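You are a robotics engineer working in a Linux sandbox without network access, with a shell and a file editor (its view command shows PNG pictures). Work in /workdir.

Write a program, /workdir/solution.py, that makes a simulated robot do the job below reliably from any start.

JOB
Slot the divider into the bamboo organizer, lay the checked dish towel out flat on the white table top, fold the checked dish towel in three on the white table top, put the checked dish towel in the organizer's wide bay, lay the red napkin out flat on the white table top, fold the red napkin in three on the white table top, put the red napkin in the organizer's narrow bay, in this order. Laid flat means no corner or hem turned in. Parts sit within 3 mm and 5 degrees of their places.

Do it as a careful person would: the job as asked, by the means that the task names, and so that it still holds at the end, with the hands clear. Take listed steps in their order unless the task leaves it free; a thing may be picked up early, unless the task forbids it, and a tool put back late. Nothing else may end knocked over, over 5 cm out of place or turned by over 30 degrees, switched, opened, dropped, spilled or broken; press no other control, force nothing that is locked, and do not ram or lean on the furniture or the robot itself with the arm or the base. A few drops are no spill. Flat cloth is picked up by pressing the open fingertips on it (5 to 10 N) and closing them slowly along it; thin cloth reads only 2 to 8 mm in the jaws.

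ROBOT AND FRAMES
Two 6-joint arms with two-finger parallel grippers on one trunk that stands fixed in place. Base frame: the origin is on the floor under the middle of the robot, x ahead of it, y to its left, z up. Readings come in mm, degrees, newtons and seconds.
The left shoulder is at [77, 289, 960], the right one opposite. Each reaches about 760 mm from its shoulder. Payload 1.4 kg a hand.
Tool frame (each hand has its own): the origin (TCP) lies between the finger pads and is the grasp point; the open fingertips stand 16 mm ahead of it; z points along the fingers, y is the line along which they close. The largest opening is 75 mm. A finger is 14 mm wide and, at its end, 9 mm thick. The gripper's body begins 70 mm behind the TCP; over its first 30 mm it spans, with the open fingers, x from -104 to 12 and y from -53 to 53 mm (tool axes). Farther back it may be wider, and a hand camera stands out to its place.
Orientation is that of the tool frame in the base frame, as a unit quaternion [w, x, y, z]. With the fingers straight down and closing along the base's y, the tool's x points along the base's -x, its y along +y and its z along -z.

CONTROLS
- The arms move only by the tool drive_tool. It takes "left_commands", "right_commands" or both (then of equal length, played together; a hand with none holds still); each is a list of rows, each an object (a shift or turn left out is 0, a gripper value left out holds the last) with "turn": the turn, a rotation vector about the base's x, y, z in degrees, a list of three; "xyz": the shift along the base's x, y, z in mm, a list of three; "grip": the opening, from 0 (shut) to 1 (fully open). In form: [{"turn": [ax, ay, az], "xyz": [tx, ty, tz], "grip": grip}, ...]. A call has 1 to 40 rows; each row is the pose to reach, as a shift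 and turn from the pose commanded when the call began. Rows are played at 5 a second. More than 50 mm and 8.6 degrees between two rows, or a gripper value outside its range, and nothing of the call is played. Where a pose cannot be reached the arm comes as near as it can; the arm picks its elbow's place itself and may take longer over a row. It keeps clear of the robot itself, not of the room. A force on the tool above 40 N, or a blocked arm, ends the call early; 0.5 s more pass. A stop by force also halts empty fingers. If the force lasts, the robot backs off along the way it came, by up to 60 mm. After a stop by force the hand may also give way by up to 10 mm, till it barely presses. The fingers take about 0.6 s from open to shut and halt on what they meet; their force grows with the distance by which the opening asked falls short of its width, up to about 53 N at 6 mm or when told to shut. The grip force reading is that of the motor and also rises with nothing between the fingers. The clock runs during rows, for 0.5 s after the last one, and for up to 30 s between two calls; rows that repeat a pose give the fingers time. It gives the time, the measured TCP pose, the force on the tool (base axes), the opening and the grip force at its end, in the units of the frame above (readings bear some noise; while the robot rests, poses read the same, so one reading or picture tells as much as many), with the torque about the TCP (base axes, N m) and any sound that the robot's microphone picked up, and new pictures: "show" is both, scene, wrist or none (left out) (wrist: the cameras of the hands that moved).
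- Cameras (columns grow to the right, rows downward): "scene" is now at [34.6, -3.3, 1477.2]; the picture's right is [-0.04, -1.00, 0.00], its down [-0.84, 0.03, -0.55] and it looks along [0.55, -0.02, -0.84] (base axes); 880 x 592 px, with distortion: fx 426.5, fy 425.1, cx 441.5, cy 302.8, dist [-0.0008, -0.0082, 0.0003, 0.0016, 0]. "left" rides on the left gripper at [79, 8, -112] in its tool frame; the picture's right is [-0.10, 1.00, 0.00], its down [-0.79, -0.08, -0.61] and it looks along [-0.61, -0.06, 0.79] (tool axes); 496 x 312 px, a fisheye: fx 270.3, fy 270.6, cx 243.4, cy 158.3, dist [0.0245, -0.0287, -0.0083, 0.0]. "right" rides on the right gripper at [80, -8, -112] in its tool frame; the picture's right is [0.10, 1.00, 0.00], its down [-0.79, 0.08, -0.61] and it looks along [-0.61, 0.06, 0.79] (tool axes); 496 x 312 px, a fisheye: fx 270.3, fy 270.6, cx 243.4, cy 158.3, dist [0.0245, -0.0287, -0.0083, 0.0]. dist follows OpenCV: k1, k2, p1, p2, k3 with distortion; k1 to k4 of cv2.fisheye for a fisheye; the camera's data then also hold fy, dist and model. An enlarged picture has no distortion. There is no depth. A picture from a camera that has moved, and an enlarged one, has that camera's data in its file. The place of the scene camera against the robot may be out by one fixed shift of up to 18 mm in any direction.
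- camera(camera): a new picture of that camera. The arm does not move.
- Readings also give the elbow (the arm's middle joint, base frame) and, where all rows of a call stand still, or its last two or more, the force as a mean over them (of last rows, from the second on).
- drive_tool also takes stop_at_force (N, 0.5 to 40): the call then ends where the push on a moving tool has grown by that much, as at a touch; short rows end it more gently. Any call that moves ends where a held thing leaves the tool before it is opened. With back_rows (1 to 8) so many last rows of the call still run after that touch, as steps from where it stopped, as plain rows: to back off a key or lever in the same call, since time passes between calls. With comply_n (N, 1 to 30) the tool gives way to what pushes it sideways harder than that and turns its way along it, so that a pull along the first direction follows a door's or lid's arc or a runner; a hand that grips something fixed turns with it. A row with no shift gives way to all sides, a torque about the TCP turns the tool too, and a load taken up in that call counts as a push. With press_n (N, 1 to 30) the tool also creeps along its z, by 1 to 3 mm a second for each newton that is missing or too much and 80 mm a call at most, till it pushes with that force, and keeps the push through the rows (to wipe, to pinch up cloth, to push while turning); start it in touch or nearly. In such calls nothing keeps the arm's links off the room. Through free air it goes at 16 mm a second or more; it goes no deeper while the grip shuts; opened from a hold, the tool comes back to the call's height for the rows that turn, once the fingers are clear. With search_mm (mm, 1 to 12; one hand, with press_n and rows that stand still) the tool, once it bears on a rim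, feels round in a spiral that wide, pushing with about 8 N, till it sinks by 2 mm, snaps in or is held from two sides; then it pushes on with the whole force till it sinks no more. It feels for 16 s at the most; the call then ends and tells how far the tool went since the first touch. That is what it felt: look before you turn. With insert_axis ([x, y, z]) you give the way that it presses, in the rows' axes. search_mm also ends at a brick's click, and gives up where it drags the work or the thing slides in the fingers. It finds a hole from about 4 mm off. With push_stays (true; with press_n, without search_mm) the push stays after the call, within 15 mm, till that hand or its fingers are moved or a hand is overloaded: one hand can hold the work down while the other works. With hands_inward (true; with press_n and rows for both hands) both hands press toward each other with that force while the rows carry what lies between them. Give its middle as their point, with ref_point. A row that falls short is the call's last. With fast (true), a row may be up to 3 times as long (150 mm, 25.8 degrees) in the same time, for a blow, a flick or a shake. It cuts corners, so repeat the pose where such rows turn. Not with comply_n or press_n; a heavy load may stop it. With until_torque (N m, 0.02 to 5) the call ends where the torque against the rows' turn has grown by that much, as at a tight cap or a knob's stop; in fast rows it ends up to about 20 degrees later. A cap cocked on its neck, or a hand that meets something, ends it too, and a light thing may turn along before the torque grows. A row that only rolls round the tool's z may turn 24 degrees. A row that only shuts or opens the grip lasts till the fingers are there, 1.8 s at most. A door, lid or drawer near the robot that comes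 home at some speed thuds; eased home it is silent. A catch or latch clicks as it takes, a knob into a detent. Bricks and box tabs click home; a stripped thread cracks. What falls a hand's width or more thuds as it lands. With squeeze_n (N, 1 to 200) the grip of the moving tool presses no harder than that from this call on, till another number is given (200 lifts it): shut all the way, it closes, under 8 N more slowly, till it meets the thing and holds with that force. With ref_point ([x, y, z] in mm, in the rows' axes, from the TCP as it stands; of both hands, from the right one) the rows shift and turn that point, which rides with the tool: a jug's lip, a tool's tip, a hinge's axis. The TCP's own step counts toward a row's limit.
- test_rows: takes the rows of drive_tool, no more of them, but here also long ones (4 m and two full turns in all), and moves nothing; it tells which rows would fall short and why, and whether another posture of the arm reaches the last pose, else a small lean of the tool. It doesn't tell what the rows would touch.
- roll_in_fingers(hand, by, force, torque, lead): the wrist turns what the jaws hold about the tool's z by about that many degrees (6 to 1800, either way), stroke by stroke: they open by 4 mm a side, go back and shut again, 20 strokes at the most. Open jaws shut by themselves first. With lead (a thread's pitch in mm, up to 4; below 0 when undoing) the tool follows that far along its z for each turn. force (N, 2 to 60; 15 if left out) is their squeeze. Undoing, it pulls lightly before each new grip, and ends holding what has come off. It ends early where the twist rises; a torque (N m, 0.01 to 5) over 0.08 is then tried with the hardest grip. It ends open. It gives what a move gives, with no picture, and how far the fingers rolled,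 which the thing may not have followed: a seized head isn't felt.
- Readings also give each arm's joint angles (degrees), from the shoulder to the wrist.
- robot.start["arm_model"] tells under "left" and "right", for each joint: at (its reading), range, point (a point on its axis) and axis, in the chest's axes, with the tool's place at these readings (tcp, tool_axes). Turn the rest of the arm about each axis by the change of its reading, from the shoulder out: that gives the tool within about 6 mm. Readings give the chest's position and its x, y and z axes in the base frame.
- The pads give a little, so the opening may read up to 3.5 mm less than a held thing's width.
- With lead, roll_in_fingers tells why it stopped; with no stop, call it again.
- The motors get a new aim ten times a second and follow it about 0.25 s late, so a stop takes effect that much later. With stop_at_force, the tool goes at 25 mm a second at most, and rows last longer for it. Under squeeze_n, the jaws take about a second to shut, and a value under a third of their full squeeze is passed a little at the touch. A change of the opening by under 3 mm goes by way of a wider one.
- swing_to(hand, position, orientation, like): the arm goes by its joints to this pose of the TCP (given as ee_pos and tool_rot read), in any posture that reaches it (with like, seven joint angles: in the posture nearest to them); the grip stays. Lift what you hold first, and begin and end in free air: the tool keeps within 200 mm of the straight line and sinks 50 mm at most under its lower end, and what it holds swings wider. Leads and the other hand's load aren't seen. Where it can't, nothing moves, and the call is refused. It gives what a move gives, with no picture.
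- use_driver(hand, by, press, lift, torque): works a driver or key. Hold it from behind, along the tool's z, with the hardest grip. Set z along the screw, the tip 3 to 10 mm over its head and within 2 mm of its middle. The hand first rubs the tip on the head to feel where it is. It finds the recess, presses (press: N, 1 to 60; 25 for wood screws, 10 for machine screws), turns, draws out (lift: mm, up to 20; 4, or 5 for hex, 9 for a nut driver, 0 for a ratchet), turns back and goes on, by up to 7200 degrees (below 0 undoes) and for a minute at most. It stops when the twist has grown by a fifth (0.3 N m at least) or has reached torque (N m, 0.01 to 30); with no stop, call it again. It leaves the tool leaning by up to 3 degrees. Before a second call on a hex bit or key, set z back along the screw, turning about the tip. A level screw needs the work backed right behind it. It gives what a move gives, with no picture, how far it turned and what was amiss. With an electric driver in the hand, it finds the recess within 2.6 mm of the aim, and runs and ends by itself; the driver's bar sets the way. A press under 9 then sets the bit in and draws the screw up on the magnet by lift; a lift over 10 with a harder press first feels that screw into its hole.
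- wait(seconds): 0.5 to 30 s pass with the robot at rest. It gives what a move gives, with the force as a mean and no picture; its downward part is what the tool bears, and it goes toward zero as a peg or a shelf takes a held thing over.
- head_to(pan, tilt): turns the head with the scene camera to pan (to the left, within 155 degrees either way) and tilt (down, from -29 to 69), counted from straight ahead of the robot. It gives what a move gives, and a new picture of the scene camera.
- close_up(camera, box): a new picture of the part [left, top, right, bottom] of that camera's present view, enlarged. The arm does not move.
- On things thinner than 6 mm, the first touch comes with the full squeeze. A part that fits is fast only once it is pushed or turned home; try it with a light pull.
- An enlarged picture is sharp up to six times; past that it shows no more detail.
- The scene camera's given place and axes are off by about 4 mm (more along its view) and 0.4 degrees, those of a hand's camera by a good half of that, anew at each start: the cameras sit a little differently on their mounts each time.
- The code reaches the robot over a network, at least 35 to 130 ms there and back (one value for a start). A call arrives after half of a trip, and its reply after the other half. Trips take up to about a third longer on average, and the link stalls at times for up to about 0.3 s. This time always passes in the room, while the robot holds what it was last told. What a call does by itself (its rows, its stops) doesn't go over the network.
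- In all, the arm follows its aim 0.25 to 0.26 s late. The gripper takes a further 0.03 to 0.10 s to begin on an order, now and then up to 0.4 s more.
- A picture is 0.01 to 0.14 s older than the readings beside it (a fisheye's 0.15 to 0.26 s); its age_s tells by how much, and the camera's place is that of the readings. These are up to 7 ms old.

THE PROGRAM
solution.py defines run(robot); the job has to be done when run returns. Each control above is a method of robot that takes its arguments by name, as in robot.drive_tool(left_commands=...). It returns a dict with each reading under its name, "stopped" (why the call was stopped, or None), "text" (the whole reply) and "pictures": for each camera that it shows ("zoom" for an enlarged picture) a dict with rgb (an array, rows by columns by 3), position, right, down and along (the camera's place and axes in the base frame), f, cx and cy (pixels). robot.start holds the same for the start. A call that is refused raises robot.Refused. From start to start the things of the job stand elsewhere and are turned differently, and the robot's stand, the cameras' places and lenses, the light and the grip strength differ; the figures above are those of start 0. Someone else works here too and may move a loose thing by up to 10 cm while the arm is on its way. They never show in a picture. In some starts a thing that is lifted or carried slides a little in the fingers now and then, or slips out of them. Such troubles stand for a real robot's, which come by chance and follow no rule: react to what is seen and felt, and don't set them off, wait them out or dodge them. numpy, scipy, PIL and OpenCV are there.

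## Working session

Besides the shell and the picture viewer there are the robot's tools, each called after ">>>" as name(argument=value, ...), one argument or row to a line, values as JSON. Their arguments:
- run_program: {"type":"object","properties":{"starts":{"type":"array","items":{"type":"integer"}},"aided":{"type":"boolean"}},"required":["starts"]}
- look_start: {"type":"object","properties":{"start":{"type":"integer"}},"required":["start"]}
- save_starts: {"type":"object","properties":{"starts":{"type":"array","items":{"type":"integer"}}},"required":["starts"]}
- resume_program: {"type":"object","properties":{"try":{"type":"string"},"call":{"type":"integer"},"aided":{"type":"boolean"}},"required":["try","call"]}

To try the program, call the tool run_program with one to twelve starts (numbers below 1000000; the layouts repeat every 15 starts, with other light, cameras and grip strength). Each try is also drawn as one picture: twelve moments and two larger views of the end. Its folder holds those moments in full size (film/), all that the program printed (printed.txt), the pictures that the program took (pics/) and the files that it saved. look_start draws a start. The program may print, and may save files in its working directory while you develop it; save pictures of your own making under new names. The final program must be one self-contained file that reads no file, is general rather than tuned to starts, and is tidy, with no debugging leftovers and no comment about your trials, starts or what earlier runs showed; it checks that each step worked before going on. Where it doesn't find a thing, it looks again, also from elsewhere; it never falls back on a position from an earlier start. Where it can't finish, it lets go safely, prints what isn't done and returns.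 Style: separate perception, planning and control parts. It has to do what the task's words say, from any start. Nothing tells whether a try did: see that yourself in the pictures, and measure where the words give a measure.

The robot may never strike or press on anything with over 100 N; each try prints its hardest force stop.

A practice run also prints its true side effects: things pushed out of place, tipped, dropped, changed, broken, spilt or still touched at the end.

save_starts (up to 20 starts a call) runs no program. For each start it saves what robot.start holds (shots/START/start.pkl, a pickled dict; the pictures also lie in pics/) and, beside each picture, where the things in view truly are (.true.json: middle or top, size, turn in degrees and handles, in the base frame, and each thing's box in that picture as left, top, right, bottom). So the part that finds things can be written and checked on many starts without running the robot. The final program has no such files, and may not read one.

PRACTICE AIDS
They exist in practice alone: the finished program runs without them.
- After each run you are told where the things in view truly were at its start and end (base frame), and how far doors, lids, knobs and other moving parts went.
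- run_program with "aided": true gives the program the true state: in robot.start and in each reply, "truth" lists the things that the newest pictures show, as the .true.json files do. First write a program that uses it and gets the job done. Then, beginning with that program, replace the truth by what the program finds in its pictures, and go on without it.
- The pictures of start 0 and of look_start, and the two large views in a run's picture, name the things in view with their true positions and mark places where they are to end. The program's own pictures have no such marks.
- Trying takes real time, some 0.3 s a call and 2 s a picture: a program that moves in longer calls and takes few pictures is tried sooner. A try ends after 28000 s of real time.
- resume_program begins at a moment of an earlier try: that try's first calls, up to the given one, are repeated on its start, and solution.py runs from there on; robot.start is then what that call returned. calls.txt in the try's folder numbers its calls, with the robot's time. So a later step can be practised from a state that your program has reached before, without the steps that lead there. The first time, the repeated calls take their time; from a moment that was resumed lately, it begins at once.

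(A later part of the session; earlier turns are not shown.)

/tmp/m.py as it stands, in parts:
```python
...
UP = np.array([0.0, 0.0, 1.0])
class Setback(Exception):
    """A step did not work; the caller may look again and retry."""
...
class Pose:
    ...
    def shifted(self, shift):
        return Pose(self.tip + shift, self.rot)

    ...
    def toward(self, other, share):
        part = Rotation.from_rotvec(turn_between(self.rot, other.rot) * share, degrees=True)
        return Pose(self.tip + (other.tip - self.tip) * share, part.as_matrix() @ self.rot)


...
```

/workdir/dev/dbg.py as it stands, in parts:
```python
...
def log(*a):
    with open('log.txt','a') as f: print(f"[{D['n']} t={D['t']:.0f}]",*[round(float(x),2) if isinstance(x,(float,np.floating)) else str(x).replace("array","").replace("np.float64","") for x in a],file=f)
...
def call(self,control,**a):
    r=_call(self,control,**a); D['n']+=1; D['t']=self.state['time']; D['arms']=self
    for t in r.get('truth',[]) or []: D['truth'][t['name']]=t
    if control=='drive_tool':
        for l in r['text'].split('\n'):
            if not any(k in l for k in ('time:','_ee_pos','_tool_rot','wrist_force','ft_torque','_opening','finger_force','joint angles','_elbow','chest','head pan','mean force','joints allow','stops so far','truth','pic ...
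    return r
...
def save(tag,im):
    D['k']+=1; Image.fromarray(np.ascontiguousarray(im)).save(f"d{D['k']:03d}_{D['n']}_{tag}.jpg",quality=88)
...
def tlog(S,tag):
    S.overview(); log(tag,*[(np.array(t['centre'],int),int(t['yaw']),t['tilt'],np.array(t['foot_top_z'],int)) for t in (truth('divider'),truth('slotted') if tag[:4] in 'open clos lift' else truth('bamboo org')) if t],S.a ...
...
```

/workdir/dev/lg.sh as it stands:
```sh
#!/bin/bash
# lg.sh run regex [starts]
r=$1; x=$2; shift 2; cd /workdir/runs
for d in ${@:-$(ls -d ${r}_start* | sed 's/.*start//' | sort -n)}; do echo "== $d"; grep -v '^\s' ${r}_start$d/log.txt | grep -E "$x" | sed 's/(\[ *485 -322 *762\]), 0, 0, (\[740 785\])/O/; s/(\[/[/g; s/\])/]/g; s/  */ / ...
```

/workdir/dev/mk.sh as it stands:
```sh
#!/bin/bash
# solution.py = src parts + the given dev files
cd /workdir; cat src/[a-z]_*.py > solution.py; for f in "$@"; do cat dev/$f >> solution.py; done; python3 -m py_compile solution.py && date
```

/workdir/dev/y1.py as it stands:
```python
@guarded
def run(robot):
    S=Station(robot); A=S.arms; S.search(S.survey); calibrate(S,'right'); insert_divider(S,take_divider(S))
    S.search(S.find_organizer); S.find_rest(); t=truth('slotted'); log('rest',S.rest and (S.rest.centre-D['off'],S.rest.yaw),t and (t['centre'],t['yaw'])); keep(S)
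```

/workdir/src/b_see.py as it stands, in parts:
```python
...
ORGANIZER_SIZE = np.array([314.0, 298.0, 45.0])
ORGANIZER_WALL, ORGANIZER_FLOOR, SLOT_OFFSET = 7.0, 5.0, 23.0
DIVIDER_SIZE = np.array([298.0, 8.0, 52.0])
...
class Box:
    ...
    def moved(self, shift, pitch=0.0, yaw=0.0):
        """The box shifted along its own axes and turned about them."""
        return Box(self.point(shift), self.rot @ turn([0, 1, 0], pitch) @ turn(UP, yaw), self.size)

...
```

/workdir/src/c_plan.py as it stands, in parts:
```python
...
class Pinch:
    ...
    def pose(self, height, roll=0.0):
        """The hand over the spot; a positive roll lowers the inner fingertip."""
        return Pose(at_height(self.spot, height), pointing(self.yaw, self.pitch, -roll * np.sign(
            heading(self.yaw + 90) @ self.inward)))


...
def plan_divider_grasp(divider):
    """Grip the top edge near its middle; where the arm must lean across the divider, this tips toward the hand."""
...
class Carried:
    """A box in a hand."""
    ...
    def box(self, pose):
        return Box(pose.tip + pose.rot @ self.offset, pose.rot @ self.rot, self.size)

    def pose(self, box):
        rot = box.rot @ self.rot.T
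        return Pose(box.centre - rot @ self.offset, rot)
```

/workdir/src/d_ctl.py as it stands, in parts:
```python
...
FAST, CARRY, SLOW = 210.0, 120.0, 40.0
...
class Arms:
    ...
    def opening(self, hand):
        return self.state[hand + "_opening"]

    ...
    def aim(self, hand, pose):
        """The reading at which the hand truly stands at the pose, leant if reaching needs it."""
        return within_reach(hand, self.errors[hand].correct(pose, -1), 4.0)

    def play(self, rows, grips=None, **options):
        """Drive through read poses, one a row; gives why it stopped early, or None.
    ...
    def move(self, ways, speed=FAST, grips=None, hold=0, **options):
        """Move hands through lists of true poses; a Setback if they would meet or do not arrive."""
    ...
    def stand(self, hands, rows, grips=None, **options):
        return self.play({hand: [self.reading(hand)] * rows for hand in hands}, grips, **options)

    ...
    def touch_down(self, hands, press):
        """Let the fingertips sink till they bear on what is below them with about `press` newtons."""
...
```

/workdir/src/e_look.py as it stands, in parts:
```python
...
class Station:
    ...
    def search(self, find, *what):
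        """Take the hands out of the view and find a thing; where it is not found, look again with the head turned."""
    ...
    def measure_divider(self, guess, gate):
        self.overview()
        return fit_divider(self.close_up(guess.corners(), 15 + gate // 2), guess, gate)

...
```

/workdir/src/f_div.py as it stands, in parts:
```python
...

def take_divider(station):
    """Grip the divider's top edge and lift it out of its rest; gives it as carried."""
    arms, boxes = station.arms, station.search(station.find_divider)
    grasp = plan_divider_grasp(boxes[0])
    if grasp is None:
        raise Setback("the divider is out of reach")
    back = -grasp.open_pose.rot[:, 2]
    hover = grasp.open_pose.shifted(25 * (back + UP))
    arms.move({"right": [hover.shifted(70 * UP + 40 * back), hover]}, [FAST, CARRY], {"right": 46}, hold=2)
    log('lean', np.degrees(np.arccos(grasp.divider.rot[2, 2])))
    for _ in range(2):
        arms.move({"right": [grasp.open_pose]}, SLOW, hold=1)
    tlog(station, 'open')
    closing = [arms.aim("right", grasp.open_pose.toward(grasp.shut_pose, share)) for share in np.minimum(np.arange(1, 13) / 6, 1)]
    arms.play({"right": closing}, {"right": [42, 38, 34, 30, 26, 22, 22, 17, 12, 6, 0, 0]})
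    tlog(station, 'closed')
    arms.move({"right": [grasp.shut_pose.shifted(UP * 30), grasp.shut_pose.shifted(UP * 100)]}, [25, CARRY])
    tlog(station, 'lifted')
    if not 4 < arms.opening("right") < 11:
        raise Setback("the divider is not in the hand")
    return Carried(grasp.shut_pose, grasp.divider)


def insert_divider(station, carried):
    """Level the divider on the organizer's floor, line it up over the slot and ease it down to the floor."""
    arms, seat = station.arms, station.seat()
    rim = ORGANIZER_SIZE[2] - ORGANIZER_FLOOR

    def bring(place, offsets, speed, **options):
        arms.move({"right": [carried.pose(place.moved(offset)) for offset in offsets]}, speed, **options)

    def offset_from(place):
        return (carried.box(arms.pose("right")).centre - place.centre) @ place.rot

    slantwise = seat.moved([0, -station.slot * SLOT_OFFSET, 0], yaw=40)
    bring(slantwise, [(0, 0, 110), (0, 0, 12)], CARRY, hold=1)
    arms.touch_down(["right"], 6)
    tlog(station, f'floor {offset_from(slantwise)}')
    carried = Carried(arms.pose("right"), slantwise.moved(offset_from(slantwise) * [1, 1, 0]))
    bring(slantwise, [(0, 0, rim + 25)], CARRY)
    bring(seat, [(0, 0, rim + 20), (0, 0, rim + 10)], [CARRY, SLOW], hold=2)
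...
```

```bash
cd /workdir; cat dev/x7.py dev/x6.py dev/x12.py
```

```text
GR=dict(scoop=dict(a=10.6,b=10.6,skew=45,w=44,an=1,roll=-1),edge=dict(a=17,b=11,skew=0,w=46,an=1,roll=-1),pleat=dict(a=33,b=12,skew=0,w=50,an=1,roll=-1),
        pleat2=dict(a=45,b=12,skew=0,w=56,an=0,roll=0),pleat3=dict(a=38,b=9,skew=0,w=56,an=0.5,roll=-0.5),cross=dict(a=10,b=10,skew=-45,w=40,an=0,roll=0))
def edge_options(S,h,point,along,side,k,least=24):
    k=GR[k]; spot=point+along*k['a']+side*k['b']; o=[]; sg=np.sign(leftward(along)@side)
    for sk in (-15,0,15):
        for p in pinch_options(h,spot,heading(bearing(along)+sg*k['skew']+sk),S.level,[S.organizer],least,0,width=k['w']):
            p.cost+=(sk/15)**2*0.3-((p.pitch-18)/25)**2+((p.pitch-31)/15)**2; p.along=along; o.append(p)
    return sorted(o,key=lambda p:p.cost)
def take_edge(S,seen,C,k):
    O={}
    for h in SIDE:
        p,e=C[h]; e=sorted(e,key=lambda v:v[1]*SIDE[h]); O[h]=edge_options(S,h,p,e[0],e[1],k)
        for g in O[h]: g.air=wrap(g.yaw-SIDE[h]*90-bearing(g.along))
        O[h]=[g for g in O[h] if abs(g.air)<85]
    cost,G=best_pair(O,S.level)
    if G is None:
        g=O['left'][0]; aside=Pose(at_height(g.spot,S.level+14),pointing(g.air,20,-25))
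        o=[r for r in O['right'] if arm_gap({'left':aside,'right':r.pose(S.level+10)})>15]
        if not o: raise Setback('no pair')
        G={'left':g,'right':o[0]}; log('take seq',k,{h:(round(g.yaw),round(g.air),g.pitch) for h,g in G.items()})
        if not grasp2(S,seen,{'left':g},{'left':dict(GR[k],k=k)}): raise Setback('pinch')
        S.arms.move({'left':[aside]},CARRY)
        if not grasp2(S,seen,{'right':o[0]},{'right':dict(GR[k],k=k)}): raise Setback('pinch')
        return G
    log('take',k,cost,{h:(round(g.yaw),round(g.air),g.pitch) for h,g in G.items()})
    if not grasp2(S,seen,G,{h:dict(GR[k],k=k) for h in SIDE}): raise Setback('pinch')
    return G
def lay3(S,G,k,back,predrag=0,yc=62,full=384,hang=256,near=306,drag=15):
    A=S.arms; K=GR[k]; full-=2*K['a']; s=max(min(span(A),full-30),205); yaws={h:G[h].air for h in SIDE}
    Q=lambda x,z,s,p=20: pair(S,x,yc,z,s,yaws,p)
    up=Q(430,120,s); A.move(path({h:Pose(up[h].tip,A.pose(h).rot) for h in SIDE},Q(420,hang+30,s)),150)
    while s<full+10:
        s=min(s+35,full-56) if s<full-57 else s+8
        A.move(path(Q(420,hang+30,s)),SLOW,hold=1); pull=A.force('right')[1]-A.force('left')[1]
        if pull>7: break
    log(f'   span {s:.0f} {span(A):.0f} pull {pull:.1f}')
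    save('hang',S.overview().rgb.astype(np.uint8)[60:400,190:700]); s=span(A)-5; b=K['b']; far=near+260
    if predrag or not back:
        A.move(path(Q(280,hang-10,s),Q(280,hang/2,s)),150,hold=1)
        A.move(path(Q(380,45,s,28),Q(far-b-25,18,s,30),Q(far-b,8,s,30)),[CARRY,CARRY,50])
    if back:
        A.move(path(Q(far+drag-60,hang-40,s),Q(far+drag,hang+12,s)),130,hold=4)
        A.move(path(Q(far+drag-12,hang-22,s),Q(near+b+50,45,s,28),Q(near+b+12,14,s,30),Q(near+b,8,s,30)),[60,CARRY,80,50])
    unpinch(S,{h:K['w']+4 for h in SIDE},inward={h:np.array([0.3 if back else -0.3,-SIDE[h]]) for h in SIDE},an={h:1 if K['skew']>=0 else 0 for h in SIDE})
    A.park(SIDE,S.level+120)
def ridge(S,seen,sh,across,way,V):
    A=S.arms; w=V.get('w',56); b=V.get('b',13); best=np.inf,None
    for near in SIDE:
        O={}
        for h in SIDE:
            e=-1 if h==near else 1; p=sh.point(e*sh.depth/2,across)
            for _ in range(60):
                d=seen.depth(p)
                if abs(d-b)<1: break
                p=p-e*sh.ahead*np.sign(b-d)
            O[h]=[g for g in pinch_options(h,p,sh.across*np.sign(way[-1][0]-way[-3][0]),S.level,[S.organizer],2,30,width=w) if abs(g.yaw)<60]
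            for g in O[h]: g.cost=((g.pitch-28)/25)**2+((g.yaw-sh.yaw)/25)**2
        c=best_pair(O,S.level)
        if c[0]<best[0]: best=c
        if c[1] and len(way)>6: break
    G=best[1]
    if G is None: raise Setback('no ridge pair')
    log('ridge',best[0],{h:(g.spot.round(),round(g.yaw),g.pitch) for h,g in G.items()},arm_gap({h:g.pose(S.level) for h,g in G.items()}))
    if not grasp2(S,seen,G,{h:dict(k='ridge',an=0,roll=0) for h in SIDE}): raise Setback('pinch')
    mid=np.mean([g.spot for g in G.values()],0); out={h:unit(g.spot-mid) for h,g in G.items()}
    W=lambda pts:leant_apart({h:[Pose(at_height(g.spot+out[h]*V.get('taut',2)+sh.across*a,S.level+z),g.pose(0).rot) for a,z in pts] for h,g in G.items()})
    A.move(W(way[:3]),90,hold=3); zoom(S,'top')
    A.move(W(way[3:]),90); zoom(S,'land'); a,z=way[-1]; sg=np.sign(a-way[-3][0])
    A.stand(SIDE,2,{h:20 for h in SIDE}); sw=V.get('sw',30)
    A.move(W([(a+sg*sw,z),(a+sg*(sw+4),z+35)]),60)
    A.move({h:[A.pose(h).shifted(at_height(heading(azimuth(h,A.pose(h).tip)+90*SIDE[h])*60,25)-A.pose(h).rot[:,2]*50)] for h in SIDE},CARRY)
    A.park(SIDE,S.level+120)
def stow2(S,seen,V,bay_y=-260):
    A=S.arms; sh=Sheet(seen.line); log('sheet',sh.centre-S.off,sh.yaw,sh.depth,sh.span); h='right'; ins=V.get('tin',25); w=V.get('tw',70); far=V.get('far')
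    if far: g=min([g for g in pinch_options(h,sh.point(sh.depth/2-ins,0),sh.across,S.level,[],20,0,width=w,thickness=8) if abs(g.yaw)<60],key=lambda g:abs(g.pitch-32))
    else: g=min([g for g in pinch_options(h,sh.point(-sh.depth/2+ins,0),sh.ahead,S.level,[],0,0,width=w,thickness=8) if g.yaw>0],key=lambda g:abs(g.pitch-V.get('tpi',18)))
    for n in range(3):
        pinch2(S,seen,{h:g},{h:dict(k='stack',an=V.get('ta',1),roll=V.get('tr',-1)-n)},press=V.get('tp',8)+4*n)
        if A.opening(h)>4.5 or n==2: break
        unpinch(S,{h:w},inward={h:g.inward},an={h:V.get('ta',1)})
    snap(A,h,'stack'); p=A.pose(h).tip; L=sh.depth-(ins if far else ins+w/2-15); Y=0 if far else -90; P=lambda x,y,z,Y=Y: Pose(np.array([x+S.off[0],y+S.off[1],S.level+z]),pointing(Y,15 if far else 0))
    sg=-1 if far else 1
    A.move({h:[Pose(p+at_height(sh.ahead*40*sg,L*0.45),pointing(g.yaw,10)),Pose(p+at_height(sh.ahead*140*sg,L+85)-[0,30,0],pointing(g.yaw,10))]},100,hold=2)
    A.move({h:[P(400,-120,L+85,0),P(290,bay_y,L+85),P(290,bay_y,L*0.6+45)]},100,hold=3); zoom(S,'over',(300,-480),(700,-150))
    A.move({h:[P(400,bay_y,80),P(350+L,bay_y,22),P(356+L,bay_y,14)]},80)
    unpinch(S,{h:w*0.8},inward={h:np.array([-1,0.1])},an={h:0 if far else 0.7}); A.shift({h:UP*40},60); A.park([h],S.level+120); zoom(S,'done',(320,-480),(680,-160)); log(truth('towel'))
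def lever(A,h,g): return 1000*np.dot(A.state[h+'_ft_torque'],unit(np.cross(at_height(g.inward,0),UP)))/max(A.force(h)[2],4)
def pinch2(S,seen,G,P,press=7,level=0,first=None,look=True):
    A=S.arms; at=lambda h,z: G[h].pose(S.level+z,P[h].get('roll',0))
    if look:
        for h in G: A.errors[h].trim[:2]=0
    approach(S,G); M={h:(0,0) for h in G}
    for h,g in G.items():
        if not look: break
        M[h]=match_views(seen,A.hand_picture(h),A.pose(h),A.opening(h),g.spot,S.level+1+g.thickness)
        if M[h][1]>0.6: A.errors[h].trim[:2]-=M[h][0]
    A.move({h:[at(h,10+G[h].thickness),at(h,4+G[h].thickness/2)] for h in G},[60,SLOW]); A.touch_down(G,first or press); L={h:[round(lever(A,h,G[h]))] for h in G}
    for size in (1.5,1.0,0.6)[:level]:
        rows={h:[A.reading(h).turned(np.cross(at_height(g.inward,0),UP),size*np.clip(lever(A,h,g)/(g.width/2+3),-1,1))]*2 for h,g in G.items()}
        A.play(rows,press_n=first or press,insert_axis=[0,0,-1])
        for h in G: L[h].append(round(lever(A,h,G[h])))
    for h,g in G.items():
        z=A.pose(h).tip[2]-S.level-1-6*np.sin(np.radians(g.pitch))
        if not g.thickness: A.errors[h].trim[2]-=0.6*np.clip(z,-4,4)
    ks=np.array([0.8,0.6,0.4,0.2,0,0]); rows={}
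    for h,g in G.items():
        p=A.reading(h); ax=at_height(g.inward,0); rows[h]=[p.shifted(ax*P[h].get('an',0)*g.width/2*(1-k)+ax*0.3*i) for i,k in enumerate(ks)]
    A.play(rows,{h:np.maximum(G[h].width*ks,P[h].get('floor',0)) for h in G},press_n=press,insert_axis=[0,0,-1])
    if any(A.opening(h)>6 for h in G): A.stand(G,2,{h:P[h].get('floor',0) for h in G})
    o={h:A.opening(h) for h in G}
    try: A.shift({h:UP*12 for h in G},30)
    except Setback as e: log('  ',e)
    ok={h:A.opening(h)>0.45 for h in G}
    for h,g in G.items(): log('RES',dict(P[h],h=h[0],w=g.width,pitch=int(g.pitch),press=press,first=first,level=level,ok=int(ok[h]),open=A.opening(h),o0=o[h],F=A.state[h+'_finger_force'],lever=L[h],like=round(M[h][1],2)))
    D['lever']={h:L[h][-1] for h in G}
    return ok
def unpinch(S,W,press=6,inward=None,an=None):
    A=S.arms; A.touch_down(W,press); ks=np.array([0.2,0.4,0.6,0.8,1,1,1]); rows={}
    for h in W:
        p=A.reading(h); ax=unit(p.rot[:,1]*[1,1,0]); ax*=np.sign(ax[:2]@inward[h]) if inward else 0
        rows[h]=[p.shifted(-ax*(an[h] if an else 0)*W[h]/2*k+ax*0.3*i) for i,k in enumerate(ks)]
    A.play(rows,{h:W[h]*ks for h in W},press_n=press,insert_axis=[0,0,-1])
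    A.shift({h:UP*30 for h in W},60)
KINDS=dict(scoop=dict(skew=0,ins=15,w=44,an=1,roll=-1),tail=dict(skew=0,ins=29,w=38,an=1),tail30=dict(skew=0,ins=24,w=30,an=1),tail0=dict(skew=0,ins=30,w=40,an=0),cross=dict(skew=90,ins=27,w=36,an=0),crossout=dict(skew=90,ins=15,w=44,an=0),
  soft=dict(skew=0,ins=15,w=44,an=1,roll=-1,floor=1.0),small=dict(skew=0,ins=9,w=30,an=1,roll=-1))
def options(S,h,c,k,least=0):
    k=KINDS[k]; spot=c.point-c.outward*k['ins']; o=[]
    for sk in ((-15,0,15) if k['skew']==0 else (75,90,105)): o+=pinch_options(h,spot,heading(bearing(-c.outward)+sk),S.level,[S.organizer],least,0,width=k['w'])
    return sorted(o,key=lambda p:p.cost)
def grasp2(S,seen,G,P,**kw):
    P={h:dict(P[h]) for h in G}
    for n in range(4):
        ok=pinch2(S,seen,G,P,**kw); G={h:v for h,v in G.items() if not ok[h]}
        if not G: return True
        for h in G: P[h]['roll']=P[h].get('roll',0)-1.2*np.sign(D['lever'][h]); P[h]['n']=n+1
        unpinch(S,{h:G[h].width for h in G},inward={h:G[h].inward for h in G},an={h:P[h].get('an',0) for h in G})
    return False
def lay2(S,yc,full,P,far=560,hang=256,skew=0,extra=0):
    A=S.arms; s=min(span(A),full-50); yaws={h:-SIDE[h]*40 for h in SIDE}
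    if P['skew']: yaws={h:SIDE[h]*35 for h in SIDE}
    Q=lambda x,z,s,p=15: pair(S,x,yc,z,s,yaws,p)
    s=max(s,205); up=Q(400,120,s,25); A.move(path({h:Pose(up[h].tip,A.pose(h).rot) for h in SIDE},Q(400,hang+30,s,25)),150)
    while s<full+10:
        s=min(s+35,full-42) if s<full-43 else s+8
        A.move(path(Q(400,hang+30,s,25)),SLOW,hold=1); pull=A.force('right')[1]-A.force('left')[1]
        if pull>7: break
    log(f'   span {s:.0f} {span(A):.0f} pull {pull:.1f}')
    save('hang',S.overview().rgb.astype(np.uint8)[60:400,190:700])
    s=span(A)-6
    A.move(path(Q(280,hang-10,s),Q(280,hang/2,s)),150,hold=1)
    end=Q(far,8,s); end['left']=end['left'].shifted([-skew,0,0]); mid={h:end[h].shifted([-25,0,10]) for h in SIDE}
    A.move(path(Q(380,45,s),mid,end),[CARRY,CARRY,50])
    for h in SIDE: snap(A,h,'land')
    unpinch(S,{h:P['w']+extra for h in SIDE},inward={h:np.array([-1,-SIDE[h]]) for h in SIDE},an={h:P['an'] for h in SIDE})
    A.park(SIDE,S.level+120)
def crops(S,seen,tag,ends):
    sh=Sheet(seen.line)
    for e in ends:
        for h in SIDE:
            p=sh.point(e*(sh.depth/2-15),SIDE[h]*(sh.span/2-15)); save('C'+tag+h[0],S.close_up([[p[0]+a,p[1]+b,S.level] for a in (-38,38) for b in (-38,38)],0).rgb.astype(np.uint8)[::2,::2])
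def divider_in_rest(values, level):
    x, y, yaw, slid = values
    return [Box.standing([x, y], level + REST_FLOOR, yaw, DIVIDER_SIZE),
            Box.standing([x, y] + heading(yaw) * slid, level, yaw, REST_SIZE)]
def find_divider(S):
    view = S.whole_view()
    rays = unit(view.points.reshape(-1, 3) - S.scene.origin)
    apart = S.organizer.outside(S.scene.origin, rays).reshape(view.wood.shape) > 0.006
    patches = [least_rectangle(l) for l in view.outlines(view.morph(view.wood & apart, cv2.MORPH_OPEN, 6), 4000)]
    log(patches)
    patches = [p for p in patches if 200 < p[1][0] < 360 and 25 < p[1][1] < 110 and abs(p[0][1]) < 500 and p[0][0]>300]
    centre, _, yaw = patches[0]
    guess = [*(centre - 0.03 * (centre - S.scene.origin[:2])), yaw, 0]
    pic = S.close_up(divider_in_rest(guess, S.level)[0].corners(), 20)
    v, ag = fit_boxes(pic, lambda v: divider_in_rest(v, S.level), guess, [20, 20, 5, 20], 25)
    boxes = divider_in_rest(v, S.level); over(pic,boxes,'div'); log('div', v-[*S.off,0,0], ag, truth('divider')['centre'],truth('divider')['yaw'])
    return boxes
def over(pic,boxes,tag):
    im=pic.rgb.astype(np.uint8).copy()
    for b in boxes:
        c=b.corners()
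        for i,j in Box.EDGES:
            for p in pic.project(np.linspace(c[i],c[j],2+int(norm(c[i]-c[j])/6))): cv2.circle(im,(int(round(p[0])),int(round(p[1]))),0,(0,255,0),-1)
    save(tag,im)
def plan_grasp(div,level):
    best=np.inf,None
    for yaw in (div.yaw,div.yaw+180):
        along=at_height(heading(yaw),0); away=np.cross(along,UP); sg=np.sign(away@(div.centre-FOOT['right'])); away*=sg
        for s,th in product((0,25,50),(0,10,20,28)):
            top=div.centre+UP*26-along*s; edge=at_height(top-away*22,level); rot=pointing(yaw,th); ax=along*-sg
            def at(lean,depth): return Pose(top+turn(ax,lean)@-UP*depth,turn(ax,lean)@rot)
            lean=next((l for l in range(0,60,2) if joint_room('right',at(l,15))>5),None)
            if lean is None: continue
            def tipped(t): return Pose(edge+turn(ax,t)@(top-UP*22-edge),turn(ax,t)@rot)
            tip=next((t for t in range(0,60,2) if joint_room('right',tipped(t))>5),60)
            cost=tip+s/7+th/8
            if cost<best[0]: best=cost,(at(lean,15),tipped(tip),turn(ax,tip)@UP,lean,tip,s,th,turn(ax,tip)@turn(UP,yaw),edge+turn(ax,tip)@(div.centre-edge))
    return best[1]
def tlog(S,tag):
    S.overview(); log(tag,*[(t['centre'],t['yaw'],t['tilt']) for t in (truth('divider'),truth('slotted'),truth('bamboo org')) if t])
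def pick_divider(S):
    A=S.arms; h='right'; boxes=find_divider(S); start,held,up,lean,tip,s,th,drot,dc=plan_grasp(boxes[0],S.level); log('plan',lean,tip,s,th)
    hover=start.shifted(-start.rot[:,2]*25+UP*25); A.move({h:[hover.shifted(UP*70-start.rot[:,2]*40),hover]},[FAST,CARRY],grips={h:48},hold=2)
    pic=A.hand_picture(h); mv=lambda v:[Box(b.centre+v,b.rot,b.size) for b in boxes]
    v,ag=fit_boxes(pic,mv,[0,0,0],[6,6,4],14); over(pic,mv(v),'hand'); log('hand fit',v,ag); A.errors[h].trim-=v
    A.move({h:[start]},SLOW,hold=2); log('err',A.pose(h).tip-start.tip); A.move({h:[start]},SLOW,hold=1)
    n=6; A.play({h:[A.aim(h,start.toward(held,k/n)) for k in range(1,n+1)]+[A.aim(h,held)]*2},{h:[36,28,21,15,10,5,0,0]}); tlog(S,'closed'); log(A.opening(h))
    rel=(held.rot.T@(dc-held.tip),held.rot.T@drot)
    A.move({h:[held.shifted(up*26),held.shifted(up*40+UP*70)]},[25,CARRY]); tlog(S,'lifted'); log(A.opening(h)); A.errors[h].trim[:]=0
    return rel
def held_box(A,rel): p=A.pose('right'); return Box(p.tip+p.rot@rel[0],p.rot@rel[1],DIVIDER_SIZE)
def hand_for(rel,centre,rot): r=rot@rel[1].T; return Pose(centre-r@rel[0],r)
def measure(S,rel,tag):
    A=S.arms; A.call('wait',seconds=0.5); b=held_box(A,rel); S.overview(); pic=S.close_up(b.corners(),15)
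    mk=lambda v:[Box(b.centre+b.rot@v[:3],b.rot@Rotation.from_rotvec(v[3:],degrees=True).as_matrix(),b.size)]
    v,ag=fit_boxes(pic,mk,np.zeros(6),[8,2,3,1.5,4,1.5],20); m=mk(v)[0]; over(pic,[m],tag); t=truth('divider')
    log(tag,v,ag,'meas',m.centre-[*S.off,S.level-740],m.yaw,np.degrees(m.rot[2,0]),'true',t['centre'],t['yaw'],t['tilt'],t['foot_top_z'])
    p=A.pose('right'); return p.rot.T@(m.centre-p.tip),p.rot.T@m.rot
def setup1(robot):
    S=Station(robot); A=S.arms
    A.park(SIDE,0,grips={h:0 for h in SIDE}); A.call('head_to',pan=0,tilt=56); S.find_organizer(); S.calibrate('right')
    S.off=S.organizer.centre[:2]-[485,-322]; keep(S); return S
@guarded
def run(robot):
    S=setup1(robot); A=S.arms; h='right'; O=S.organizer; rel=pick_divider(S)
    side=hand_for(rel,O.point([0,215,70]),O.rot); A.move({h:[side.shifted(UP*50),side]},CARRY,hold=2); rel=measure(S,rel,'side')
    for z in (70,58):
        goal=hand_for(rel,O.point([0,-23,z]),O.rot); A.move({h:[goal]},CARRY,hold=2); A.move({h:[goal]},SLOW,hold=2)
    A.call('wait',seconds=0.5); b=held_box(A,rel); S.overview(); t=truth('divider'); log('over meas',b.centre-[*S.off,S.level-740],b.yaw,np.degrees(b.rot[2,0]),'true',t['centre'],t['yaw'],t['tilt'],t['foot_top_z'])
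    pic=S.close_up(b.corners(),25); over(pic,[],'over')
    for e in (-1,1): over(S.close_up([b.point([e*149+a,c,-26]) for a in (-35,35) for c in (-35,35)],0),[b],'end')
    keep(S); pickle.dump(rel,open('rel.pkl','wb'))
```

```bash
cd /workdir; W=200 dev/lg.sh 031 'floor|fit|over|wiggled|pressed|released|SETB' 101 404 606 1010; ls runs/031_start404 runs/031_start404/pics | head -70; cat runs/031_start404/calls.txt | cut -c1-150 | tail -32
```

```text
== 101
[38 t=64] floor [ 1.3 -0.9 5.8] ([ 495, -322, 771], -140, 0, [745, 797]) ([ 485, -322, 762], 0, 0, [740, 785]) [-1.4 -0.2 8.3] 7.7
[43 t=70] divider fit [ 1.6 1.6 -0. ] 245.89 meas [ 486.5 -341.7 821.4] -0.08 0.02 true [492.0, -346.0, 820.0] -180.0 [793.0, 848.0]
[46 t=73] over [ 1.7 0.9 42.2] ([ 493, -348, 812], -179, 0, [785, 839]) ([ 485, -322, 762], 0, 0, [740, 785]) [-1.6 1. 1. ] 7.7
[48 t=78] wiggled [ 4.4 0.8 20.4] ([ 499, -348, 793], -179, 8, [747, 839]) ([ 485, -322, 762], 0, 0, [740, 785]) [-0.8 0.5 0.4] 7.7
[51 t=81] pressed [ 4.1 -0.8 18.1] ([ 499, -348, 792], -179, 8, [744, 839]) ([ 485, -322, 762], 0, 0, [740, 785]) [-2.9 0.4 6.1] 7.7
[54 t=84] released ([ 499, -348, 792], -179, 8, [745, 839]) ([ 485, -322, 762], 0, 0, [740, 785]) [ 0.2 0.6 -1.7] 29.5
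== 404
[38 t=63] floor [-0.2 -3.5 -5. ] ([ 489, -319, 771], -140, 1, [745, 797]) ([ 485, -322, 762], 0, 0, [740, 785]) [-1.6 -0.2 7.4] 7.7
[43 t=68] divider fit [ 2.3 1.7 -0.1] 447.17 meas [ 486.9 -342.6 821.9] 0.48 -0.31 true [488.0, -344.0, 820.0] -179.0 [792.0, 848.0]
[46 t=71] over [ 0.5 -0.3 41.3] ([ 486, -345, 811], -180, 1, [784, 837]) ([ 485, -322, 762], 0, 0, [740, 785]) [-2.1 0.2 0.5] 7.7
[48 t=77] wiggled [ 1.4 0.6 18. ] ([ 487, -346, 790], -180, 5, [752, 828]) ([ 488, -322, 762], 0, 0, [740, 785]) [-0.4 -0.5 0.6] 7.7
[51 t=80] pressed [ 1.5 -1.3 9.6] ([ 488, -346, 782], -180, 4, [746, 818]) ([ 488, -322, 762], 0, 0, [740, 785]) [-1. 0.4 6.6] 7.7
[54 t=83] released ([ 488, -346, 782], -180, 4, [746, 818]) ([ 488, -322, 762], 0, 0, [740, 785]) [-0.2 -0.2 -1.8] 30.1
== 606
[37 t=60] floor [1. 2.2 2.6] ([ 482, -316, 771], -140, 0, [745, 797]) ([ 485, -322, 762], 0, 0, [740, 785]) [-1.8 -0.6 7. ] 7.8
[42 t=65] divider fit [-2.3 2.9 -0.1] 422.55 meas [ 483.3 -342.5 823.1] 0.73 0.07 true [485.0, -343.0, 821.0] -179.0 [795.0, 847.0]
[45 t=68] over [ 1.6 0.6 41.1] ([ 487, -344, 810], -180, 0, [784, 836]) ([ 485, -322, 762], 0, 0, [740, 785]) [-0.5 0.5 0. ] 7.8
[47 t=73] wiggled [ 2.1 -0.3 19. ] ([ 489, -345, 792], -180, 6, [750, 834]) ([ 489, -322, 762], 0, 0, [740, 785]) [0.7 0.2 0.2] 7.8
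[50 t=76] pressed [ 2.1 0.8 15.1] ([ 489, -345, 789], -180, 7, [745, 834]) ([ 489, -322, 762], 0, 0, [740, 785]) [-2.7 -0.8 6.2] 7.8
[53 t=79] released ([ 489, -345, 790], -180, 7, [745, 835]) ([ 489, -322, 762], 0, 0, [740, 785]) [-0.2 0.2 -1.2] 29.5
== 1010
[38 t=64] floor [ 3.3 -0.4 -2.9] ([ 497, -315, 771], -140, 0, [745, 797]) ([ 485, -322, 762], 0, 0, [740, 785]) [-2.1 0.1 8.3] 7.8
[43 t=69] divider fit [ 5.9 -2.4 -0. ] 332.99 meas [ 491.3 -346.1 821.5] -0.7 -0.37 true [494.0, -346.0, 820.0] 180.0 [792.0, 847.0]
[46 t=72] over [ 1.3 1.3 42.6] ([ 489, -344, 811], 180, 0, [785, 838]) ([ 485, -322, 762], 0, 0, [740, 785]) [-0.8 -0.2 0. ] 7.8
[48 t=77] wiggled [ 0.1 0.2 18.3] ([ 489, -345, 790], -180, 5, [752, 827]) ([ 490, -322, 762], 0, 0, [740, 785]) [-0.4 -0.1 0.5] 7.8
[51 t=80] pressed [ 0.5 0.6 10.7] ([ 489, -345, 783], -180, 4, [746, 819]) ([ 490, -322, 762], 0, 0, [740, 785]) [-2.1 0.6 6.9] 7.8
[54 t=83] released ([ 489, -345, 782], -180, 4, [746, 819]) ([ 490, -322, 762], 0, 0, [740, 785]) [-1. -0.7 -1.1] 29.6
runs/031_start404:
calls.txt
d001_43_div.jpg
film
film.png
log.txt
pics
printed.txt
solution.py
state.pkl

runs/031_start404/pics:
000_left.json
000_left.png
000_right.json
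000_right.png
000_scene.json
000_scene.png
002_scene.json
002_scene.png
003_scene.json
003_scene.png
004_zoom.json
004_zoom.png
005_scene.json
005_scene.png
006_zoom.json
006_zoom.png
009_right.json
009_right.png
013_right.json
013_right.png
016_right.json
016_right.png
020_right.json
020_right.png
028_scene.json
028_scene.png
029_zoom.json
029_zoom.png
034_scene.json
034_scene.png
037_scene.json
037_scene.png
039_scene.json
039_scene.png
045_scene.json
045_scene.png
050_scene.json
050_scene.png
051_zoom.json
051_zoom.png
054_scene.json
054_scene.png
057_scene.json
057_scene.png
060_scene.json
060_scene.png
063_scene.json
063_scene.png
065_scene.json
065_scene.png
066_zoom.json
066_zoom.png
067_zoom.json
067_zoom.png
27 40.9 s drive_tool
28 41.9 s drive_tool
29 41.9 s camera
30 51.0 s drive_tool
31 51.1 s camera
32 54.1 s drive_tool
33 54.1 s camera
34 58.9 s drive_tool
35 60.3 s drive_tool
36 61.7 s drive_tool
37 63.1 s drive_tool
38 63.2 s camera
39 64.8 s drive_tool
40 67.5 s drive_tool
41 68.5 s wait
42 68.6 s camera
43 68.8 s close_up
44 70.2 s drive_tool
45 71.2 s drive_tool
46 71.3 s camera
47 76.7 s drive_tool
48 76.8 s camera
49 78.2 s drive_tool
50 79.6 s drive_tool
51 79.7 s camera
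52 81.0 s drive_tool
53 82.6 s drive_tool
54 82.7 s camera
55 85.7 s drive_tool
56 85.8 s camera
57 86.1 s close_up
58 86.4 s close_up
```

```bash
cd /workdir; python3 -c "
from PIL import Image
a=Image.open('runs/031_start404/pics/066_zoom.png'); b=Image.open('runs/031_start404/pics/004_zoom.png'); c=Image.open('runs/031_start404/pics/051_zoom.png'); print(a.size,b.size,c.size)
S=Image.new('RGB',(1500,700)); 
for k,im in enumerate((b,c,a)):
    s=min(500/im.width,700/im.height); S.paste(im.resize((int(im.width*s),int(im.height*s)),Image.LANCZOS),(500*k,0))
S.save('dev/s.png')"
```

```text
(880, 587) (880, 587) (880, 587)
```

View /workdir/dev/s.png

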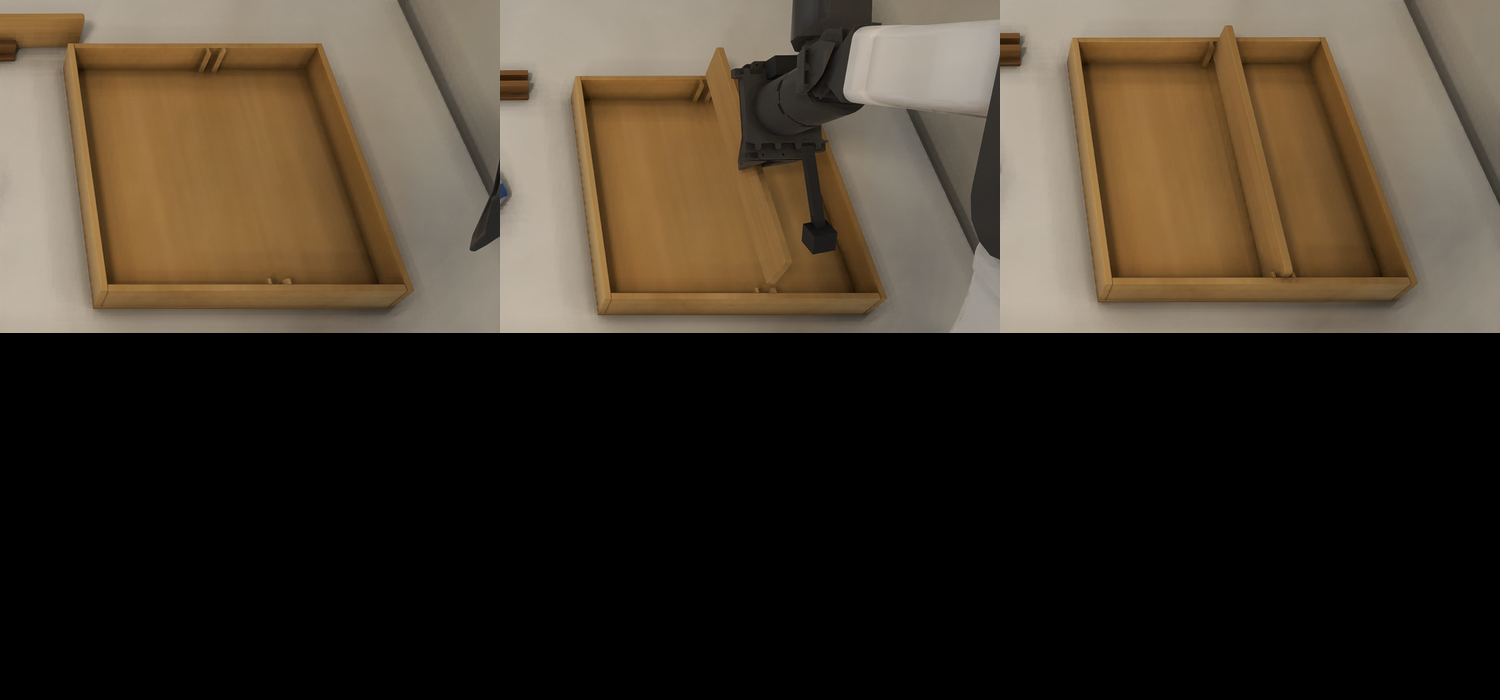

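```bash
cd /workdir; python3 - <<'E'
s=open('src/f_div.py').read()
i=s.index('def take_divider')
s=s[:i]+'''def take_divider(station):
    """Grip the divider's top edge and lift it out of its rest; gives it as carried."""
    arms, boxes = station.arms, station.search(station.find_divider)
    grasp = plan_divider_grasp(boxes[0])
    if grasp is None:
        raise Setback("the divider is out of reach")
    back = -grasp.open_pose.rot[:, 2]
    hover = grasp.open_pose.shifted(25 * (back + UP))
    arms.move({"right": [hover.shifted(70 * UP + 40 * back), hover]}, [FAST, CARRY], {"right": 46}, hold=2)
    log('lean', np.degrees(np.arccos(grasp.divider.rot[2, 2])))
    for _ in range(2):
        arms.move({"right": [grasp.open_pose]}, SLOW, hold=1)
    tlog(station, 'open')
    closing = [arms.aim("right", grasp.open_pose.toward(grasp.shut_pose, share)) for share in np.minimum(np.arange(1, 13) / 6, 1)]
    arms.play({"right": closing}, {"right": [42, 38, 34, 30, 26, 22, 22, 17, 12, 6, 0, 0]})
    tlog(station, 'closed')
    held = grasp.shut_pose
    for _ in range(2):
        if arms.opening("right") > 11:
            held = held.shifted(6 * grasp.divider.rot[:, 2])
            arms.stand(["right"], 2, {"right": 24})
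            arms.move({"right": [held]}, SLOW, hold=2)
            arms.stand(["right"], 3, {"right": [14, 6, 0]})
            tlog(station, 'closed again')
    if not 4 < arms.opening("right") < 11:
        raise Setback("the fingers did not shut on the divider alone")
    arms.move({"right": [held.shifted(UP * 30), held.shifted(UP * 100)]}, [25, CARRY])
    tlog(station, 'lifted')
    if not 4 < arms.opening("right") < 11:
        raise Setback("the divider is not in the hand")
    return Carried(held, grasp.divider)


def leading_end(seat, gap, depth, tilt):
    """The tilted divider with its near, lower corner `gap` from the near wall and `depth` under the rim."""
    corner = DIVIDER_SIZE * [-0.5, 0, -0.5]
    inner = ORGANIZER_SIZE - [2 * ORGANIZER_WALL, 0, ORGANIZER_FLOOR]
    return seat.moved([gap - inner[0] / 2, 0, corner[2] + inner[2] - depth], pitch=-tilt).moved(-corner)


def insert_divider(station, carried):
    """Level the divider on the organizer's floor, lead its near end into the slot and ease it down."""
    arms, seat = station.arms, station.seat()
    rim = ORGANIZER_SIZE[2] - ORGANIZER_FLOOR

    def bring(boxes, speed, **options):
        arms.move({"right": [carried.pose(box) for box in boxes]}, speed, **options)

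    def offset_from(place):
        return (carried.box(arms.pose("right")).centre - place.centre) @ place.rot

    slantwise = seat.moved([0, -station.slot * SLOT_OFFSET, 0], yaw=40)
    bring([slantwise.moved(UP * height) for height in (110, 12)], CARRY, hold=1)
    arms.touch_down(["right"], 6)
    tlog(station, f'floor {offset_from(slantwise)}')
    carried = Carried(arms.pose("right").shifted(UP * 1.8), slantwise.moved(offset_from(slantwise) * [1, 1, 0]))
    bring([slantwise.moved(UP * (rim + 25))], CARRY)
    bring([seat.moved(UP * (rim + height)) for height in (20, 12)], [CARRY, SLOW], hold=2)
    arms.call("wait", seconds=0.5)
    expected = carried.box(arms.pose("right"))
    divider, agreeing = station.measure_divider(expected, 20)
    if agreeing < 100:
        raise Setback("the divider is not seen in the hand")
    seen = (divider.centre - expected.centre) @ expected.rot
    carried = Carried(arms.pose("right"), expected.moved([seen[0] + 1.5, 0.3 * seen[1], 0]))
    for _ in range(2):
        bring([leading_end(seat, 13, -6.5, 3)], SLOW, hold=1)
    tlog(station, f'over {offset_from(seat)}')
    bring([leading_end(seat, 1, 5.5, 3), leading_end(seat, -5, 8, 3)], 15, hold=2)
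    tlog(station, f'led {offset_from(seat)}')
    shift = offset_from(seat)[0] + 0.5
    bring([seat.moved([shift, 0, rim - 12], pitch=-1), seat.moved([shift + 0.5, 0, 8])], 20)
    tlog(station, f'lowered {offset_from(seat)}')
    for press in (6, 12, 18):
        arms.touch_down(["right"], press)
        tlog(station, f'pressed {press} {offset_from(seat)}')
        if offset_from(seat)[2] < -1:
            break
    arms.stand(["right"], 2, {"right": 30})
    arms.shift({"right": UP * 50}, 80)
    tlog(station, 'released')
'''
open('src/f_div.py','w').write(s)
E
dev/mk.sh dbg.py y1.py
```

```text
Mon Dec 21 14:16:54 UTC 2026
```

>>> run_program(
  starts=[101,202,404,606,808,1010,1111,13],
  aided=true,
)

```text
start 101: the program ran to its end; ended at 88 s after 59 calls; force stops 0; side effects: none; picture: runs/032_start101/film.png
truly, at the start (base frame, mm): bamboo divider middle [722.0, -64.0, 772.0], turned -88.0 degrees; checked dish towel middle [470.0, 50.0, 759.0]; white table top top [635.0, -22.0, 740.0], turned 90.0 degrees; organizer's wide bay top [485.0, -260.0, 744.0], turned 0.0 degrees; red napkin middle [466.0, 354.0, 762.0]; organizer's narrow bay top [485.0, -406.0, 744.0], turned 0.0 degrees; bamboo organizer middle [485.0, -322.0, 762.0], turned 0.0 degrees
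truly, at the end (base frame, mm): bamboo divider middle [484.0, -345.0, 771.0], turned 180.0 degrees; checked dish towel middle [470.0, 50.0, 759.0]; white table top top [635.0, -22.0, 740.0], turned 90.0 degrees; organizer's wide bay top [485.0, -260.0, 744.0], turned 0.0 degrees; red napkin middle [466.0, 354.0, 762.0]; organizer's narrow bay top [485.0, -406.0, 744.0], turned 0.0 degrees; bamboo organizer middle [485.0, -322.0, 762.0], turned 0.0 degrees

start 202: the program ran to its end; ended at 102 s after 65 calls; force stops 0; side effects: none; picture: runs/032_start202/film.png
truly, at the start (base frame, mm): bamboo divider middle [704.0, -12.0, 772.0], turned -117.0 degrees; checked dish towel middle [470.0, 50.0, 759.0]; white table top top [635.0, -22.0, 740.0], turned 90.0 degrees; organizer's wide bay top [485.0, -260.0, 744.0], turned 0.0 degrees; red napkin middle [466.0, 354.0, 762.0]; organizer's narrow bay top [485.0, -406.0, 744.0], turned 0.0 degrees; bamboo organizer middle [485.0, -322.0, 762.0], turned 0.0 degrees
truly, at the end (base frame, mm): bamboo divider middle [483.0, -345.0, 771.0], turned -180.0 degrees; checked dish towel middle [470.0, 50.0, 759.0]; white table top top [635.0, -22.0, 740.0], turned 90.0 degrees; organizer's wide bay top [483.0, -260.0, 744.0], turned 0.0 degrees; red napkin middle [466.0, 354.0, 762.0]; organizer's narrow bay top [483.0, -406.0, 744.0], turned 0.0 degrees; bamboo organizer middle [483.0, -322.0, 762.0], turned 0.0 degrees

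start 404: the program ran to its end; ended at 86 s after 59 calls; force stops 0; side effects: none; picture: runs/032_start404/film.png
truly, at the start (base frame, mm): bamboo divider middle [673.0, -45.0, 772.0], turned -90.0 degrees; checked dish towel middle [470.0, 49.0, 759.0]; white table top top [635.0, -22.0, 740.0], turned 90.0 degrees; organizer's wide bay top [485.0, -261.0, 744.0], turned 0.0 degrees; red napkin middle [466.0, 353.0, 762.0]; organizer's narrow bay top [485.0, -407.0, 744.0], turned 0.0 degrees; bamboo organizer middle [485.0, -322.0, 762.0], turned 0.0 degrees
truly, at the end (base frame, mm): bamboo divider middle [483.0, -345.0, 771.0], turned -180.0 degrees; checked dish towel middle [470.0, 49.0, 759.0]; white table top top [635.0, -22.0, 740.0], turned 90.0 degrees; organizer's wide bay top [484.0, -261.0, 744.0], turned 0.0 degrees; red napkin middle [466.0, 353.0, 762.0]; organizer's narrow bay top [484.0, -407.0, 744.0], turned 0.0 degrees; bamboo organizer middle [484.0, -322.0, 762.0], turned 0.0 degrees

start 606: the program ran to its end; ended at 83 s after 58 calls; force stops 0; side effects: none; picture: runs/032_start606/film.png
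truly, at the start (base frame, mm): bamboo divider middle [610.0, 18.0, 772.0], turned -91.0 degrees; checked dish towel middle [470.0, 49.0, 759.0]; white table top top [635.0, -22.0, 740.0], turned 90.0 degrees; organizer's wide bay top [485.0, -261.0, 744.0], turned 0.0 degrees; red napkin middle [466.0, 353.0, 762.0]; organizer's narrow bay top [485.0, -407.0, 744.0], turned 0.0 degrees; bamboo organizer middle [485.0, -322.0, 762.0], turned 0.0 degrees; slotted rest middle [610.0, 18.0, 751.0], turned -91.0 degrees
truly, at the end (base frame, mm): bamboo divider middle [483.0, -345.0, 771.0], turned 180.0 degrees; checked dish towel middle [470.0, 49.0, 759.0]; white table top top [635.0, -22.0, 740.0], turned 90.0 degrees; organizer's wide bay top [484.0, -260.0, 744.0], turned 0.0 degrees; red napkin middle [466.0, 353.0, 762.0]; organizer's narrow bay top [484.0, -406.0, 744.0], turned 0.0 degrees; bamboo organizer middle [484.0, -322.0, 762.0], turned 0.0 degrees

start 808: the program ran to its end; ended at 88 s after 60 calls; force stops 0; side effects: none; picture: runs/032_start808/film.png
truly, at the start (base frame, mm): bamboo divider middle [693.0, 1.0, 772.0], turned -64.0 degrees; checked dish towel middle [470.0, 49.0, 759.0]; white table top top [635.0, -22.0, 740.0], turned 90.0 degrees; organizer's wide bay top [485.0, -261.0, 744.0], turned 0.0 degrees; red napkin middle [466.0, 353.0, 762.0]; organizer's narrow bay top [485.0, -407.0, 744.0], turned 0.0 degrees; bamboo organizer middle [485.0, -322.0, 762.0], turned 0.0 degrees; slotted rest middle [693.0, 1.0, 751.0], turned -64.0 degrees
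truly, at the end (base frame, mm): bamboo divider middle [483.0, -345.0, 771.0], turned -180.0 degrees; checked dish towel middle [470.0, 49.0, 759.0]; white table top top [635.0, -22.0, 740.0], turned 90.0 degrees; organizer's wide bay top [484.0, -260.0, 744.0], turned 0.0 degrees; red napkin middle [466.0, 353.0, 762.0]; organizer's narrow bay top [484.0, -406.0, 744.0], turned 0.0 degrees; bamboo organizer middle [484.0, -322.0, 762.0], turned 0.0 degrees

start 1010: the program ran to its end; ended at 82 s after 59 calls; force stops 0; side effects: none; picture: runs/032_start1010/film.png
truly, at the start (base frame, mm): bamboo divider middle [650.0, 34.0, 772.0], turned -70.0 degrees; checked dish towel middle [470.0, 49.0, 759.0]; white table top top [635.0, -22.0, 740.0], turned 90.0 degrees; organizer's wide bay top [485.0, -261.0, 744.0], turned 0.0 degrees; red napkin middle [466.0, 353.0, 762.0]; organizer's narrow bay top [485.0, -407.0, 744.0], turned 0.0 degrees; bamboo organizer middle [485.0, -322.0, 762.0], turned 0.0 degrees; slotted rest middle [650.0, 34.0, 751.0], turned -70.0 degrees
truly, at the end (base frame, mm): bamboo divider middle [486.0, -345.0, 771.0], turned -180.0 degrees; checked dish towel middle [470.0, 49.0, 759.0]; white table top top [635.0, -22.0, 740.0], turned 90.0 degrees; organizer's wide bay top [485.0, -261.0, 744.0], turned 0.0 degrees; red napkin middle [466.0, 353.0, 762.0]; organizer's narrow bay top [485.0, -407.0, 744.0], turned 0.0 degrees; bamboo organizer middle [485.0, -322.0, 762.0], turned 0.0 degrees

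start 1111: the program ran to its end; ended at 86 s after 59 calls; force stops 0; side effects: none; picture: runs/032_start1111/film.png
truly, at the start (base frame, mm): bamboo divider middle [677.0, 41.0, 772.0], turned -92.0 degrees; checked dish towel middle [470.0, 49.0, 759.0]; white table top top [635.0, -22.0, 740.0], turned 90.0 degrees; organizer's wide bay top [485.0, -261.0, 744.0], turned 0.0 degrees; red napkin middle [466.0, 353.0, 762.0]; organizer's narrow bay top [485.0, -407.0, 744.0], turned 0.0 degrees; bamboo organizer middle [485.0, -322.0, 762.0], turned 0.0 degrees
truly, at the end (base frame, mm): bamboo divider middle [483.0, -345.0, 771.0], turned 180.0 degrees; checked dish towel middle [470.0, 49.0, 759.0]; white table top top [635.0, -22.0, 740.0], turned 90.0 degrees; organizer's wide bay top [484.0, -260.0, 744.0], turned 0.0 degrees; red napkin middle [466.0, 353.0, 762.0]; organizer's narrow bay top [483.0, -406.0, 744.0], turned 0.0 degrees; bamboo organizer middle [484.0, -322.0, 762.0], turned 0.0 degrees

start 13: the program ran to its end; ended at 85 s after 59 calls; force stops 0; side effects: none; picture: runs/032_start13/film.png
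truly, at the start (base frame, mm): bamboo divider middle [693.0, 1.0, 772.0], turned -64.0 degrees; checked dish towel middle [470.0, 49.0, 759.0]; white table top top [635.0, -22.0, 740.0], turned 90.0 degrees; organizer's wide bay top [485.0, -261.0, 744.0], turned 0.0 degrees; red napkin middle [466.0, 353.0, 762.0]; organizer's narrow bay top [485.0, -407.0, 744.0], turned 0.0 degrees; bamboo organizer middle [485.0, -322.0, 762.0], turned 0.0 degrees
truly, at the end (base frame, mm): bamboo divider middle [483.0, -345.0, 771.0], turned 180.0 degrees; checked dish towel middle [470.0, 49.0, 759.0]; white table top top [635.0, -22.0, 740.0], turned 90.0 degrees; organizer's wide bay top [484.0, -260.0, 744.0], turned 0.0 degrees; red napkin middle [466.0, 353.0, 762.0]; organizer's narrow bay top [484.0, -406.0, 744.0], turned 0.0 degrees; bamboo organizer middle [484.0, -322.0, 762.0], turned 0.0 degrees
```

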